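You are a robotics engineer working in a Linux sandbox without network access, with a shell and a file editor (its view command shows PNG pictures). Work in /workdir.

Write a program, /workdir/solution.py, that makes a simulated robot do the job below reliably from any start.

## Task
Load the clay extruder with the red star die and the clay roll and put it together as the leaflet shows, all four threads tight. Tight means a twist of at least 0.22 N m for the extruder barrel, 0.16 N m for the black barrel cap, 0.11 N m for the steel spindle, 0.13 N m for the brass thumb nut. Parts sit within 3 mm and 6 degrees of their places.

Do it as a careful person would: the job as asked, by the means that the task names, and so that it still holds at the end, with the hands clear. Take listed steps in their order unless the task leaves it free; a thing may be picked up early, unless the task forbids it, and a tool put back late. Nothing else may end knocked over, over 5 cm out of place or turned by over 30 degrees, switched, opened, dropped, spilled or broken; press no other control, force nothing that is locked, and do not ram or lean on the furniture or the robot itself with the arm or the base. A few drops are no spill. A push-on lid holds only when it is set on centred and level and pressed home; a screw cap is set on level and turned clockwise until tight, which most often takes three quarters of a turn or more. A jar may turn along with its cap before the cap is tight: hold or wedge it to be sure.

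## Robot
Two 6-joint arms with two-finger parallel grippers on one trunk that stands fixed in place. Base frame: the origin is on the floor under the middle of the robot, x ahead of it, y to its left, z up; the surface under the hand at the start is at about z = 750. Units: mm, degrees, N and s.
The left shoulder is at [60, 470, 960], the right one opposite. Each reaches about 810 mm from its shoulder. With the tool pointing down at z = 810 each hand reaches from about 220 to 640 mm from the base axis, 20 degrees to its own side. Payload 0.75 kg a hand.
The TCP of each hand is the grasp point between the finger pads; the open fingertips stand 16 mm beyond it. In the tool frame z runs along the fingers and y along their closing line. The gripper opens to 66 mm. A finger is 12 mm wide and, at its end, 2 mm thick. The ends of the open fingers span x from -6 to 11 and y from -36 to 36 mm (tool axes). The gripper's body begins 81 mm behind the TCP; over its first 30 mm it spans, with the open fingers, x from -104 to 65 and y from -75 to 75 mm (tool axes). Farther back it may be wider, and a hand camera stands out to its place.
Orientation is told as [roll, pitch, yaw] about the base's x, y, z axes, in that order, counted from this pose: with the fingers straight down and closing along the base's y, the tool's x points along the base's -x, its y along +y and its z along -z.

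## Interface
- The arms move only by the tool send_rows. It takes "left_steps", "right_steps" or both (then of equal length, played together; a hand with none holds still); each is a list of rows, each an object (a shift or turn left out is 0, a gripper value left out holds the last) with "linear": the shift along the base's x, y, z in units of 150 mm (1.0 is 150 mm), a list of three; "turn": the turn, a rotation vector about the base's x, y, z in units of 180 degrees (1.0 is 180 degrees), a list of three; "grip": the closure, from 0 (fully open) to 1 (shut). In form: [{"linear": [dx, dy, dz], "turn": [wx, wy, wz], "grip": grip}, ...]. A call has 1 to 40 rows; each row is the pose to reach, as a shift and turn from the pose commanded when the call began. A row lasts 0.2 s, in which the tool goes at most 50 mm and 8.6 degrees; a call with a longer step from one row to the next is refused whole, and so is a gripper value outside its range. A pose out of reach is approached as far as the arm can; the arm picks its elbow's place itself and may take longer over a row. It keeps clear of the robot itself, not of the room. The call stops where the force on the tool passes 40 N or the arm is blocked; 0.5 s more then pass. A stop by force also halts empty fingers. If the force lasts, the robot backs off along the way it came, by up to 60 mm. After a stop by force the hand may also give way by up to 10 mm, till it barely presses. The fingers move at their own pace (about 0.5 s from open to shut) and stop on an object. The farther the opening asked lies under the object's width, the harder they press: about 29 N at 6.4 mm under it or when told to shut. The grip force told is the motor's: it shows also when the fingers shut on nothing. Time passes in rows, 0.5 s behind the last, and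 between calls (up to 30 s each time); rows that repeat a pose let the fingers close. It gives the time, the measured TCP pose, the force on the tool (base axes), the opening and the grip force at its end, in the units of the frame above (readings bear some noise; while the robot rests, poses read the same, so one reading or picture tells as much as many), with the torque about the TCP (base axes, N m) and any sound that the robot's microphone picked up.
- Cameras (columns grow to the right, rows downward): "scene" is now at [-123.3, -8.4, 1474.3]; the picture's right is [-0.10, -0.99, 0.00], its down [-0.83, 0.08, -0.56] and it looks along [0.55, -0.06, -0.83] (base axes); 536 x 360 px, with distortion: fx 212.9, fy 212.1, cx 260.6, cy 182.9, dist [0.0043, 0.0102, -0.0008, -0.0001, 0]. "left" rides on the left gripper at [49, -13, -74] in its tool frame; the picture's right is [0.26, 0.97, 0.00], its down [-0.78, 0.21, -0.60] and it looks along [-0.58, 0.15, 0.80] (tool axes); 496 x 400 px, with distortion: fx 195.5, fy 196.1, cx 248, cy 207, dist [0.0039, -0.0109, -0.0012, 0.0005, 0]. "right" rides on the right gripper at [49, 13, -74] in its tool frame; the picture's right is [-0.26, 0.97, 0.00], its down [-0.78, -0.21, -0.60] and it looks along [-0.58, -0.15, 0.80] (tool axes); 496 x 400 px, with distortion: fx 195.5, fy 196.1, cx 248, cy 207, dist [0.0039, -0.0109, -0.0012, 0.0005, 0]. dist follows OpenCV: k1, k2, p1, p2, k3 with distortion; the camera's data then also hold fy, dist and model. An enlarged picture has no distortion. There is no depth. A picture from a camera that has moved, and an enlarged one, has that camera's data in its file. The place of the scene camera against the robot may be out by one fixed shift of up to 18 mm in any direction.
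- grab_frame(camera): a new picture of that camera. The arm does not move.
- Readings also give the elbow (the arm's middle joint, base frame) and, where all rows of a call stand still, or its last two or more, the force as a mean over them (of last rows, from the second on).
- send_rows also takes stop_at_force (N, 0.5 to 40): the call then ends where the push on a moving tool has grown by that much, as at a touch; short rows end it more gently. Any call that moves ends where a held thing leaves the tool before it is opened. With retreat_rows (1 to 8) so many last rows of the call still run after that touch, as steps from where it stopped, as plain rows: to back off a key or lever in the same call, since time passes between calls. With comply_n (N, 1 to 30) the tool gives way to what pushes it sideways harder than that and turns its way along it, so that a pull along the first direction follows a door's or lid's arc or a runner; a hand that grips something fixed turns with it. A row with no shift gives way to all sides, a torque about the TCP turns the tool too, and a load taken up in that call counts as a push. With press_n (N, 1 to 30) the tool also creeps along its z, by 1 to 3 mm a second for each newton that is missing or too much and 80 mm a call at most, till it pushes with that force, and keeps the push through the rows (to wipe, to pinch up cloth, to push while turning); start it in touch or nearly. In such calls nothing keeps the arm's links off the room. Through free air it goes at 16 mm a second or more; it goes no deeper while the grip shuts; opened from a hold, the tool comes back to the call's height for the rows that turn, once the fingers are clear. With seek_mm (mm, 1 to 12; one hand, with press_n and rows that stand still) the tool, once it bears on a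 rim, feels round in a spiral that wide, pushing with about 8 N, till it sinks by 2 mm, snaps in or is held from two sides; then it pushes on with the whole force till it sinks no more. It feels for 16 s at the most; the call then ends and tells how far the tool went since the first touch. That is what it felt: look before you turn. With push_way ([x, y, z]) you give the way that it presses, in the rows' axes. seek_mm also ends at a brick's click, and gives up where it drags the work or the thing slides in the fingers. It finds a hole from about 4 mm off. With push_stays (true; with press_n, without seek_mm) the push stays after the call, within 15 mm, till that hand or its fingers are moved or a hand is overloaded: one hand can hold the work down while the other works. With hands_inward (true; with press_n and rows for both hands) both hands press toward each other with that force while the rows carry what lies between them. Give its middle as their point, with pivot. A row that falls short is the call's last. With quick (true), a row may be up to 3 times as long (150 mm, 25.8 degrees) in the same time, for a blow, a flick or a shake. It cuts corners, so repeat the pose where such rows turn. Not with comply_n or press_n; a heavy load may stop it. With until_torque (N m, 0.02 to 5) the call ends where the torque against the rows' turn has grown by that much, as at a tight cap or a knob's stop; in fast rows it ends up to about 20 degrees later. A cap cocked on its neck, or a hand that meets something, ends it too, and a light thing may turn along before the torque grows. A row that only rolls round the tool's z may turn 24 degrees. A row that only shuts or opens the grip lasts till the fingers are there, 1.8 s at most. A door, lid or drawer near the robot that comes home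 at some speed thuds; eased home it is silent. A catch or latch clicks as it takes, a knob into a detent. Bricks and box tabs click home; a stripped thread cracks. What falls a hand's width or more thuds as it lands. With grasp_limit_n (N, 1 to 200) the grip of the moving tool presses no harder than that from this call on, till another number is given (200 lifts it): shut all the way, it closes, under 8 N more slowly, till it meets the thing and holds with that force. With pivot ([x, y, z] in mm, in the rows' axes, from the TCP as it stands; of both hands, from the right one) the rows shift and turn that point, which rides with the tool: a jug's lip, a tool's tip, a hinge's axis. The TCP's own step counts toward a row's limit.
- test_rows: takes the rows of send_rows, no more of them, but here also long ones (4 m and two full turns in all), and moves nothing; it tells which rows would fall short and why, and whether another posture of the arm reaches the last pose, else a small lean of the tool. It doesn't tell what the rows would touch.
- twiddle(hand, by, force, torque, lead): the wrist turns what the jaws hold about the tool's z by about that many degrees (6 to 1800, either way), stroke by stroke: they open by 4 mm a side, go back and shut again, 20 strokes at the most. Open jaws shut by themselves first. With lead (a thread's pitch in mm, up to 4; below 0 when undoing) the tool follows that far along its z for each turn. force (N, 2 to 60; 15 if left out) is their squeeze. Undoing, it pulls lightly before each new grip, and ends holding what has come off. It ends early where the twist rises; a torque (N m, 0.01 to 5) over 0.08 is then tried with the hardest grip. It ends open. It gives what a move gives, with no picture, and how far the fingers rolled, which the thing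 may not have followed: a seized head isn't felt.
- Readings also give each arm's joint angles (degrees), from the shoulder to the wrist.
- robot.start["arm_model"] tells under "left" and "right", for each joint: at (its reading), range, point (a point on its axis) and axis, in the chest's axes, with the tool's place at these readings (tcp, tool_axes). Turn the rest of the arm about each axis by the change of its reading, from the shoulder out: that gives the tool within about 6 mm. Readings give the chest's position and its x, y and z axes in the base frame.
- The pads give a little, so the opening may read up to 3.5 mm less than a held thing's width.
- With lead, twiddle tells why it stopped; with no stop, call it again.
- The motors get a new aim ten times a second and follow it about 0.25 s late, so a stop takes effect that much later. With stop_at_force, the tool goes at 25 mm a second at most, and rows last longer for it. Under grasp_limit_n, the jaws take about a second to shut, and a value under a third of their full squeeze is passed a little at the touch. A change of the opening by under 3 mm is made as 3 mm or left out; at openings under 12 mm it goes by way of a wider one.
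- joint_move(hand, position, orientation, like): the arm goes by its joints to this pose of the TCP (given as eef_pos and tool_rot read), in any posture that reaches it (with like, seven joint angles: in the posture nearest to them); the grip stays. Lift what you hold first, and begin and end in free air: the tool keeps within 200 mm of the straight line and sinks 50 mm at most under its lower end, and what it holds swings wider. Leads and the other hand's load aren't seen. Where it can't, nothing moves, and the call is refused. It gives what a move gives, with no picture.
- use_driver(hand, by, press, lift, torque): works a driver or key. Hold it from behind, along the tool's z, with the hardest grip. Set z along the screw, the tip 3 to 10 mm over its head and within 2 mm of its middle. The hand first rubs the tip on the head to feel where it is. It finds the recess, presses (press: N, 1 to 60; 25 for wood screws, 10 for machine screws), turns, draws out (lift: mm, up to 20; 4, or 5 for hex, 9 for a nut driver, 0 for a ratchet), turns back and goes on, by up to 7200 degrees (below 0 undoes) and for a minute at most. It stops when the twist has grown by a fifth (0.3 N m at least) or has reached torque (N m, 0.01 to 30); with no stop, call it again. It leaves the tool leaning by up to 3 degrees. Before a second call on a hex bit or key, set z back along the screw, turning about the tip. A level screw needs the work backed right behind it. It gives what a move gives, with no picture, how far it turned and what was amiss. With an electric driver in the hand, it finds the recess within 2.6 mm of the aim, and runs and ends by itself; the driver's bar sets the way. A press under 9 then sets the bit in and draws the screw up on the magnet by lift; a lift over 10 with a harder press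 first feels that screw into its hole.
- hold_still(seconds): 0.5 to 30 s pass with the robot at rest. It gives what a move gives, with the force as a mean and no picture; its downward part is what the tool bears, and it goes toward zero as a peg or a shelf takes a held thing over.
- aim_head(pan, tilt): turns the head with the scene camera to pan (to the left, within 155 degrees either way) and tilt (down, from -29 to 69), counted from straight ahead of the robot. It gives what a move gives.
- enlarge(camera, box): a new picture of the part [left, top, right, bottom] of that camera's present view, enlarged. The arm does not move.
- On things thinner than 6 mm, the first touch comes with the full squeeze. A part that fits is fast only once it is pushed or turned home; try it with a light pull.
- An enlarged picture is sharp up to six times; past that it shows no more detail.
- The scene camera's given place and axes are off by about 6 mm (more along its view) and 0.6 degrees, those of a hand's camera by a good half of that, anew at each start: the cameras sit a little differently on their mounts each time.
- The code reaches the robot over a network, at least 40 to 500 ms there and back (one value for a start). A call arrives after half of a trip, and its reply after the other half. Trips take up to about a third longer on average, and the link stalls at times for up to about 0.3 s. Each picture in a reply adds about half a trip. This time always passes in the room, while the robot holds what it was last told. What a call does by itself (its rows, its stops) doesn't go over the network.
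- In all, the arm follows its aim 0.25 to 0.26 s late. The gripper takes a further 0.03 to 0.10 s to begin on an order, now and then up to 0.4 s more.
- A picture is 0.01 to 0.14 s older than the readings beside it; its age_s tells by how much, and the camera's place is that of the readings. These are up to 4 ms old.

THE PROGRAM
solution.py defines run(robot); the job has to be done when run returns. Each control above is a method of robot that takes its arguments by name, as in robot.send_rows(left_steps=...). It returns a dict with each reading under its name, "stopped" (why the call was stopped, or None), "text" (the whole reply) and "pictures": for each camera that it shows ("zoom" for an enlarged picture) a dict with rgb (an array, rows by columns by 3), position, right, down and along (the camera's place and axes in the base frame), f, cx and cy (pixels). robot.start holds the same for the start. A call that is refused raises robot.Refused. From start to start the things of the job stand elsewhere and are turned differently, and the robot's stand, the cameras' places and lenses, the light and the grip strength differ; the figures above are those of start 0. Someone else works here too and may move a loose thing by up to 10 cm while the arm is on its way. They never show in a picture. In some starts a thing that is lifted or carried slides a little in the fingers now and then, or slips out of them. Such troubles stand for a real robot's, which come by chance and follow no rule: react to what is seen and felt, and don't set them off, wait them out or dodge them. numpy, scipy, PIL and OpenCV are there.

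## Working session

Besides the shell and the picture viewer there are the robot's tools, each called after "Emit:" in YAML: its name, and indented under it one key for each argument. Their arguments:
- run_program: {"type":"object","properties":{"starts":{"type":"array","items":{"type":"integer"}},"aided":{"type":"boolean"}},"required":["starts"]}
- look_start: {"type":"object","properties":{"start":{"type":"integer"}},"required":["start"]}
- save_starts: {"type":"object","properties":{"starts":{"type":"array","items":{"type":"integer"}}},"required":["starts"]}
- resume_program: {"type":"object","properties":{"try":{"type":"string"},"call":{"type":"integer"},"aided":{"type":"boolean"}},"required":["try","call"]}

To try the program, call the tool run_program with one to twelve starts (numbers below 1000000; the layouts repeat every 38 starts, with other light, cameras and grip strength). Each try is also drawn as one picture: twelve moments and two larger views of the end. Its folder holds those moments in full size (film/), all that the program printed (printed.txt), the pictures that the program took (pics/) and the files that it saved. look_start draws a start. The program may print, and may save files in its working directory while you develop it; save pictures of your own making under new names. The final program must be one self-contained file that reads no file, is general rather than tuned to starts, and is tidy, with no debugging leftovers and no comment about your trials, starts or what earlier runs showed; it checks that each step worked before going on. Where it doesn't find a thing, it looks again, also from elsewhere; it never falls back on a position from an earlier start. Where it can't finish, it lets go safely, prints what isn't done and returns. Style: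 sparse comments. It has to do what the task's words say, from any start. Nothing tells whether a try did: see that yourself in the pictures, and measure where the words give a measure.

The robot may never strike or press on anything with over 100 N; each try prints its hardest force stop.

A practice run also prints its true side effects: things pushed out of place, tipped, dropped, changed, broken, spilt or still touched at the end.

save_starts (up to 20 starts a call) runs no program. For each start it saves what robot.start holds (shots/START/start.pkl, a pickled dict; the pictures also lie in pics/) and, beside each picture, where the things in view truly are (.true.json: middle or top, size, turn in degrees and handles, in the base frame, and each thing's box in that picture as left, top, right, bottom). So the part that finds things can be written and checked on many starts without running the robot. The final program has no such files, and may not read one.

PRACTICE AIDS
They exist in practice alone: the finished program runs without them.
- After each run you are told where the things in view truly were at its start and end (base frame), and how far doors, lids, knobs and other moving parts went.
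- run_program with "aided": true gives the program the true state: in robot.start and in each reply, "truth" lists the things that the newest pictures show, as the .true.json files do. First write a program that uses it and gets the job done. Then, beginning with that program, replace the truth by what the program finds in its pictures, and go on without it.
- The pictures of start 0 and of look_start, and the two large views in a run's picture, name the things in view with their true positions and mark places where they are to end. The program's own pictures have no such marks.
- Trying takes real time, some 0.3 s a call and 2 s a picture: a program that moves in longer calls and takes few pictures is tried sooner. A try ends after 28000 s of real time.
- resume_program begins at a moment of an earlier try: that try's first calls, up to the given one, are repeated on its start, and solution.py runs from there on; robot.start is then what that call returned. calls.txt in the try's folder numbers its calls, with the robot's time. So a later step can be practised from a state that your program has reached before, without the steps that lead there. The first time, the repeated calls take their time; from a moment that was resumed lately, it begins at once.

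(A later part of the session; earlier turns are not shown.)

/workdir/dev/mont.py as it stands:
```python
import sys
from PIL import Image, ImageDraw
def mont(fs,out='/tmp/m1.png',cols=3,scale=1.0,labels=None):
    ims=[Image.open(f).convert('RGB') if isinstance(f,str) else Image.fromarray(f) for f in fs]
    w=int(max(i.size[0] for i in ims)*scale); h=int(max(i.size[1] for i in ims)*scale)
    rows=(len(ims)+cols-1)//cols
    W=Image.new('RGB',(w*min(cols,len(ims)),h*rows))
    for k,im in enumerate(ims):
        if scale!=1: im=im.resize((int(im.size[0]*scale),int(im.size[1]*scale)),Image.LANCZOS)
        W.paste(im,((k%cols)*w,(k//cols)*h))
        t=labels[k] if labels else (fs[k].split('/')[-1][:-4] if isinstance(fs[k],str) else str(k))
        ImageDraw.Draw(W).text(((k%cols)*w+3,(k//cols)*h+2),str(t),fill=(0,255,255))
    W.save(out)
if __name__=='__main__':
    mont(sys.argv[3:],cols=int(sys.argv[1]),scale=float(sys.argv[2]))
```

```bash
cd /workdir/dev; R=../runs; python3 mont.py 4 0.7 $R/050_start78/v087*.jpg $R/050_start78/v088*.jpg $R/050_start78/v089*.jpg $R/050_start78/v101*.jpg $R/050_start79/v095*.jpg $R/050_start79/v096*.jpg $R/050_start79/v113*.jpg $R/050_start79/v114*.jpg $R/050_start124/v090*.jpg $R/050_start124/v091*.jpg $R/050_start124/v092*.jpg $R/050_start124/v105*.jpg; for s in 78 79 124; do echo == $s; awk '/SAVED nut/,/END/' $R/050_start$s/log.txt | awk '/placing/{c++} c==1' | head -24 | cut -c1-230; done
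```

```text
== 78
751|1104 placing 1.92 [ 71.39  38.76 100.81 -72.66  50.84 126.67]
761|1114 look v88 catch slide 0.74 [ 0.  -0.  -0.2] [-0.4 -0.1  0. ]
763|1115 look v89 catch slide 0.96 wide [ -4.9   0.5 -21.5]
763|1115 short 0.0
   # 764 send_rows ["right hand out of reach, approached as far as the arm can: row 5 (row 5: the arm would meet the robot's body; short by 3.0 mm and 3.0 degrees)"]
765|1118    settle [1.87 1.2  1.68] [ 0.66  1.88 -0.59 -2.48  3.25  2.68] [ 0.02  0.12 -0.12 -0.03  0.35  0.2 ] [ 0.    0.   -0.01  0.02 -0.02 -0.02]
766|1119    settle [1.42 1.59 1.34] [ 0.63  1.78 -0.5  -2.44  2.91  2.47] [ 0.14 -0.01  0.01 -0.2   0.11  0.24] [ 0.19  0.53 -0.14 -0.71  0.8   0.73]
767|1120    settle [2.07 0.35 0.89] [ 0.48  1.8  -0.5  -2.25  2.81  2.23] [-0.01 -0.02  0.06 -0.11 -0.06  0.08] [ 0.34  0.8  -0.29 -0.8   0.8   0.8 ]
768|1120    settle [2.06 0.15 0.89] [ 0.49  1.82 -0.56 -2.14  2.87  2.16] [ 0.04  0.09 -0.08 -0.21  0.11  0.25] [ 0.48  0.8  -0.46 -0.8   0.8   0.8 ]
769|1122    settle [ 1.93 -0.68  0.69] [ 0.45  1.74 -0.48 -1.93  2.78  1.91] [ 0.01  0.   -0.05  0.02  0.   -0.05] [ 0.62  0.8  -0.59 -0.8   0.8   0.8 ]
771|1124    settle [19.36 -5.45  3.22] [-1.69  1.67 -0.98 -3.62  2.56  1.56] [-0.01  0.16 -0.15 -0.18 -0.36 -0.3 ] [ 0.75  0.8  -0.72 -0.8   0.8   0.8 ]
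772|1126    settle [19.53 -7.29  4.02] [-1.67  1.5  -0.82 -3.44  2.92  1.86] [-0.01  0.02 -0.01 -0.04 -0.27 -0.08] [ 0.25  0.8  -0.8  -0.8   0.8   0.8 ]
773|1127    settle [19.83 -8.09  4.51] [-1.65  1.46 -0.8  -3.4   3.2   1.95] [-0.09  0.05 -0.12  0.06 -0.24  0.13] [-0.25  0.8  -0.8  -0.8   0.8   0.8 ]
774|1128    settle [19.44 -8.58  4.96] [-1.55  1.4  -0.68 -3.45  3.44  1.82] [-0.02  0.02 -0.04 -0.05 -0.05  0.28] [-0.72  0.8  -0.8  -0.8   0.8   0.8 ]
775|1129    settle [19.23 -8.96  4.96] [-1.53  1.39 -0.64 -3.39  3.49  1.54] [ 0.    0.04 -0.09  0.06  0.03  0.25] [-0.8  0.8 -0.8 -0.8  0.8  0.8]
777|1132    settle [ 25.52 -11.59   2.39] [-2.4   1.01 -0.61 -4.05  2.85  2.25] [-0.23  0.06 -0.07  0.05 -0.47 -0.35] [-0.8  0.8 -0.8 -0.8  0.8  0.8]
778|1133    settle [ 24.55 -11.45   2.76] [-2.16  0.94 -0.53 -4.1   3.31  2.6 ] [-0.23 -0.04  0.04 -0.3  -0.23  0.24] [-0.8  0.8 -0.8 -0.8  0.8  0.8]
779|1135    settle [ 22.96 -11.4    2.72] [-1.93  0.98 -0.57 -3.81  3.53  2.38] [-0.08  0.1  -0.09 -0.13 -0.1   0.44] [-0.8  0.8 -0.8 -0.8  0.8  0.8]
780|1136    settle [ 22.35 -11.81   2.82] [-1.85  0.89 -0.49 -3.68  3.64  1.94] [-0.07 -0.05  0.01  0.03  0.14 -0.4 ] [-0.8  0.8 -0.8 -0.8  0.8  0.8]
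781|1137    settle [ 21.61 -10.9    2.66] [-1.79  0.95 -0.51 -3.71  3.49  2.33] [-0.12  0.02 -0.06 -0.08 -0.07 -0.03] [-0.8  0.8 -0.8 -0.8  0.8  0.8]
781|1137 over [-20.71  10.8   -6.26] [-0.25  4.74  1.61]
785|1142 slide 4 13.19 [  6.98 -15.02  11.07] [ 2.7  9.4 -9.3] T(-57,-6) z3-48 yaw-89 tilt15
787|1145 slide 8 16.39 [  1.72 -11.78  11.28] [ 3.6 10.6 -8.8] T(-54,0) z3-49 yaw-89 tilt15
789|1147 slide 12 20.66 [ 4.61 -7.57  9.82] [-4.7 -7.4  5.4] T(-50,-3) z2-47 yaw-89 tilt15
== 79
791|1165 placing 1.73 [ 70.27  33.36 116.05  96.24 -50.25 -39.11]
802|1184 look v96 catch slide 0.89 [-0.1 11.  -0.2] [ -2.6  -0.9 -13.2]
802|1184 short 0.0
804|1187    settle [ 1.43 -1.36  1.39] [ 0.    0.    0.   -0.68 -0.45  0.26] [-0.01 -0.02  0.03 -0.16 -0.04  0.03] [ 0.  0.  0. -0.  0.  0.]
805|1188    settle [ 1.18 -1.07  1.15] [ 0.    0.    0.   -0.55 -0.37  0.23] [-0.01 -0.01 -0.02 -0.    0.01  0.01] [ 0.    0.    0.   -0.16 -0.12  0.07]
806|1189    settle [ 1.08 -0.96  1.1 ] [ 0.    0.    0.   -0.51 -0.36  0.17] [ 0.05 -0.04 -0.03 -0.74 -0.31  0.31] [ 0.    0.    0.   -0.33 -0.24  0.13]
808|1192    settle [19.96  5.37  4.91] [-2.51  0.    0.   -3.6  -0.92  1.76] [-0.07 -0.01  0.53 -1.73  0.08  2.12] [ 0.    0.    0.   -0.26 -0.25  0.09]
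809|1193    settle [19.43  7.62  4.5 ] [-2.37  0.   -1.58  0.27 -0.97 -2.27] [-0.05 -0.02 -0.31  0.65  0.03 -1.54] [-0.73  0.    0.   -0.8  -0.55 -0.02]
810|1195    settle [19.02  7.2   4.49] [-2.44  0.    0.   -2.95 -1.    1.55] [-0.75  0.09  0.1  -2.28 -0.36  1.46] [-0.8   0.   -0.38 -0.8  -0.8  -0.24]
811|1196    settle [12.42  8.56  2.47] [-1.53  0.   -1.4   1.82 -0.67 -2.09] [ 0.12 -0.01 -0.78  1.59 -0.13 -2.23] [-0.8   0.   -0.38 -0.8  -0.8  -0.21]
812|1197    settle [12.31  8.56  2.09] [-1.72  0.    0.   -1.03 -0.56  1.21] [ 0.02  0.04 -0.05 -0.2  -0.11  0.67] [-0.8   0.   -0.57 -0.73 -0.8  -0.17]
814|1200    settle [14.3  12.91  0.82] [-2.1   0.    0.   -0.75 -0.42  0.75] [-0.    0.03 -0.04 -0.13 -0.03  0.42] [-0.8   0.   -0.57 -0.8  -0.8  -0.01]
815|1201    settle [14.05 13.38  0.76] [-2.08  0.    0.   -0.57 -0.42  0.31] [-0.03 -0.02  0.05 -0.16  0.07  0.14] [-0.8   0.   -0.57 -0.8  -0.8   0.09]
816|1203    settle [13.95 13.58  0.76] [-2.06  0.    0.   -0.5  -0.46  0.24] [ 0.    0.01 -0.07  0.12 -0.04 -0.03] [-0.8   0.   -0.57 -0.8  -0.8   0.14]
817|1204    settle [13.85 13.51  0.74] [-2.05  0.    0.   -0.49 -0.44  0.16] [-0.02  0.02  0.07 -0.23 -0.04  0.19] [-0.8   0.   -0.57 -0.8  -0.8   0.23]
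818|1205    settle [13.7  13.59  0.72] [-2.04  0.    0.   -0.43 -0.42  0.13] [ 0.   -0.01 -0.   -0.    0.01  0.07] [-0.8   0.   -0.57 -0.8  -0.8   0.21]
818|1205 over [-13.7  -13.7    3.46] [-0.19  0.06 -2.  ]
819|1206 down 0 [-11.45 -13.46  -3.8 ] [ 0.26 -0.24 -1.78] [-13.9   6.1   5.4]
821|1209 TROUBLE the fingers lost the catch slide put_in/push_slide/let_settle Trouble
survey sta0.69 die1.20 die1.19 sli0.63[11] sta0.81 die1.23 die1.19 sli0.82[12]
844|1220 plan catch slide 10.03 7.39 left -52 [-53.46   0.    21.74] None
848|1235 look v99 stand 0.74 [ 0.  -0.   0.4] [-1.4 -2.  -0.1]
848|1235 stop 0.75309646
852|1240 look v100 catch slide 0.42 [-1.5 -2.5 -1.5] [-23.7   1.    0.3]
== 124
800|1353 placing 1.91 [ 71.79  38.77 101.29 106.28 -50.68 -52.64]
809|1369 look v91 catch slide 0.69 [-0.1  0.8 -0.3] [-0.6 -0.1 -0.3]
811|1371 look v92 catch slide 0.94 wide [ -4.8   1.2 -16.7]
811|1371 short 0.0
813|1374    settle [0.41 1.18 1.31] [ 0.    0.    0.   -0.55 -0.22  0.33] [ 0.03  0.1  -0.06 -0.16 -0.25  0.44] [ 0.01  0.   -0.01  0.06 -0.04 -0.04]
815|1378    settle [18.73 -5.52  3.9 ] [-2.14  0.    0.   -2.82 -0.38  1.18] [-0.01  0.02  0.2  -0.71  0.11  1.69] [ 0.01  0.   -0.01 -0.06 -0.03 -0.07]
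816|1379    settle [18.52 -6.76  3.8 ] [-2.14  0.    0.   -2.52 -0.52 -0.09] [-0.07  0.02  0.27 -0.78  0.11  0.27] [-0.63  0.   -0.01 -0.69 -0.17 -0.22]
817|1380    settle [18.03 -7.47  3.79] [-2.08  0.    0.   -2.27 -0.66  0.15] [-0.04  0.01  0.43 -0.88 -0.01  0.75] [-0.8   0.   -0.01 -0.8  -0.36 -0.22]
818|1382    settle [17.79 -7.44  3.77] [-2.    0.   -1.71  0.96 -0.71 -2.79] [ 0.02  0.04 -0.87  1.48 -0.17 -2.27] [-0.8   0.   -0.01 -0.8  -0.56 -0.4 ]
819|1383    settle [17.46 -7.4   3.47] [-2.03  0.    0.   -2.14 -0.56  0.97] [ 0.02  0.03  0.15 -0.44 -0.13  0.7 ] [-0.8   0.   -0.26 -0.8  -0.72 -0.56]
821|1387    settle [ 19.23 -11.17   1.56] [-2.26  0.    0.   -1.97 -0.59  1.76] [-0.04  0.07  0.07 -0.49 -0.08  0.65] [-0.8   0.   -0.26 -0.8  -0.8  -0.48]
822|1388    settle [ 18.57 -11.49   1.47] [-2.13  0.   -0.87 -0.08 -0.73 -0.18] [ 0.02  0.01 -0.   -0.08 -0.08  0.11] [-0.8   0.   -0.26 -0.8  -0.8  -0.15]
823|1390    settle [ 18.53 -11.6    1.41] [-2.15  0.   -0.88 -0.01 -0.67 -0.27] [ 0.08 -0.01 -0.23  0.42 -0.21 -0.6 ] [-0.8   0.   -0.53 -0.8  -0.8  -0.23]
824|1391    settle [ 18.69 -11.6    1.24] [-2.29  0.    0.   -1.63 -0.32  1.44] [ 0.03  0.03 -0.03 -0.47 -0.19  1.21] [-0.8   0.   -0.73 -0.8  -0.8  -0.13]
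825|1392    settle [ 18.18 -12.75   0.93] [-2.31  0.    0.   -1.15 -0.16  0.26] [ 0.01  0.05 -0.04 -0.2  -0.08  0.49] [-0.8   0.   -0.73 -0.8  -0.8  -0.07]
825|1392 over [-17.9   13.25   2.87] [0.59 0.02 1.87]
826|1394 down 0 [-15.45  13.07  -4.14] [-0.12 -0.08  1.92] [-15.2  -8.9   5.3]
828|1397 TROUBLE the fingers lost the catch slide put_in/push_slide/let_settle Trouble
survey sta0.71 die1.23 die1.16 sli0.67[11] sta0.79 die1.23 die1.16 sli0.90[12]
851|1410 plan catch slide 11.36 8.61 right -52 [-53.46   0.    21.74] None
855|1428 look v95 stand 0.82 [ 0.   0.1 -0.2] [ 0.3 -2.3  0. ]
855|1428 stop 0.8026794
860|1438 look v96 catch slide 0.38 [ 0.6 -1.3  0.7] [-1.3 -0.2  0. ]
860|1438 look v96 catch slide 0.58 wide [-8.6 -6.3 -4.8]
```

View /tmp/m1.png

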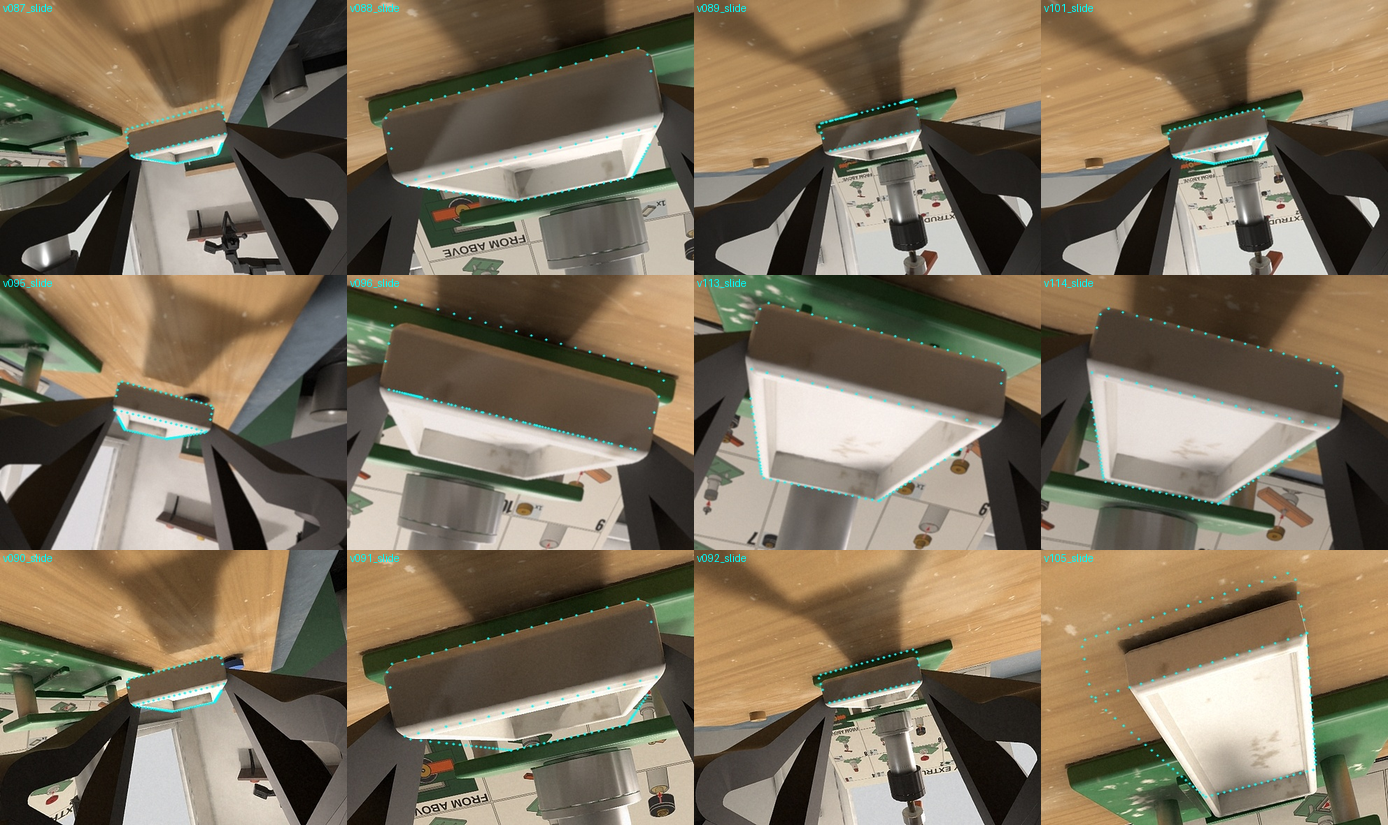

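```bash
cd /workdir/dev; ls; wc -l src/*
```

```text
an4.py
base0.py
bench.py
build.py
crops.py
det.py
dev.py
dims.py
ds.py
dv.py
ed.py
exp.py
exp2.py
exp3.py
fit0.py
hooks.py
kin.py
ksim.py
last.sh
lib.py
lk.py
loc0.py
looks_0.pkl
looks_1.pkl
low.py
meas.py
mkb.py
mont.py
ortho0.py
par.sh
pic.sh
rl.py
rls.py
sim.py
sq.py
src
src_v1
src_v10
src_v2
src_v3
src_v4_before
src_v5
src_v6
src_v7
src_v8
src_v9
sum.sh
sup.py
t1.py
t10.py
t11.py
t12.py
t13.py
t14.py
t15.py
t16.py
t17.py
t18.py
t19.py
t2.py
t20.py
t3.py
t4.py
t5.py
t6.py
t7.py
t8.py
t9.py
   158 src/00_core.py
   317 src/10_robot.py
   184 src/20_board.py
   266 src/30_shapes.py
   106 src/40_parts.py
   181 src/50_room.py
   173 src/60_survey.py
   418 src/70_hands.py
   502 src/80_job.py
  2305 total
```

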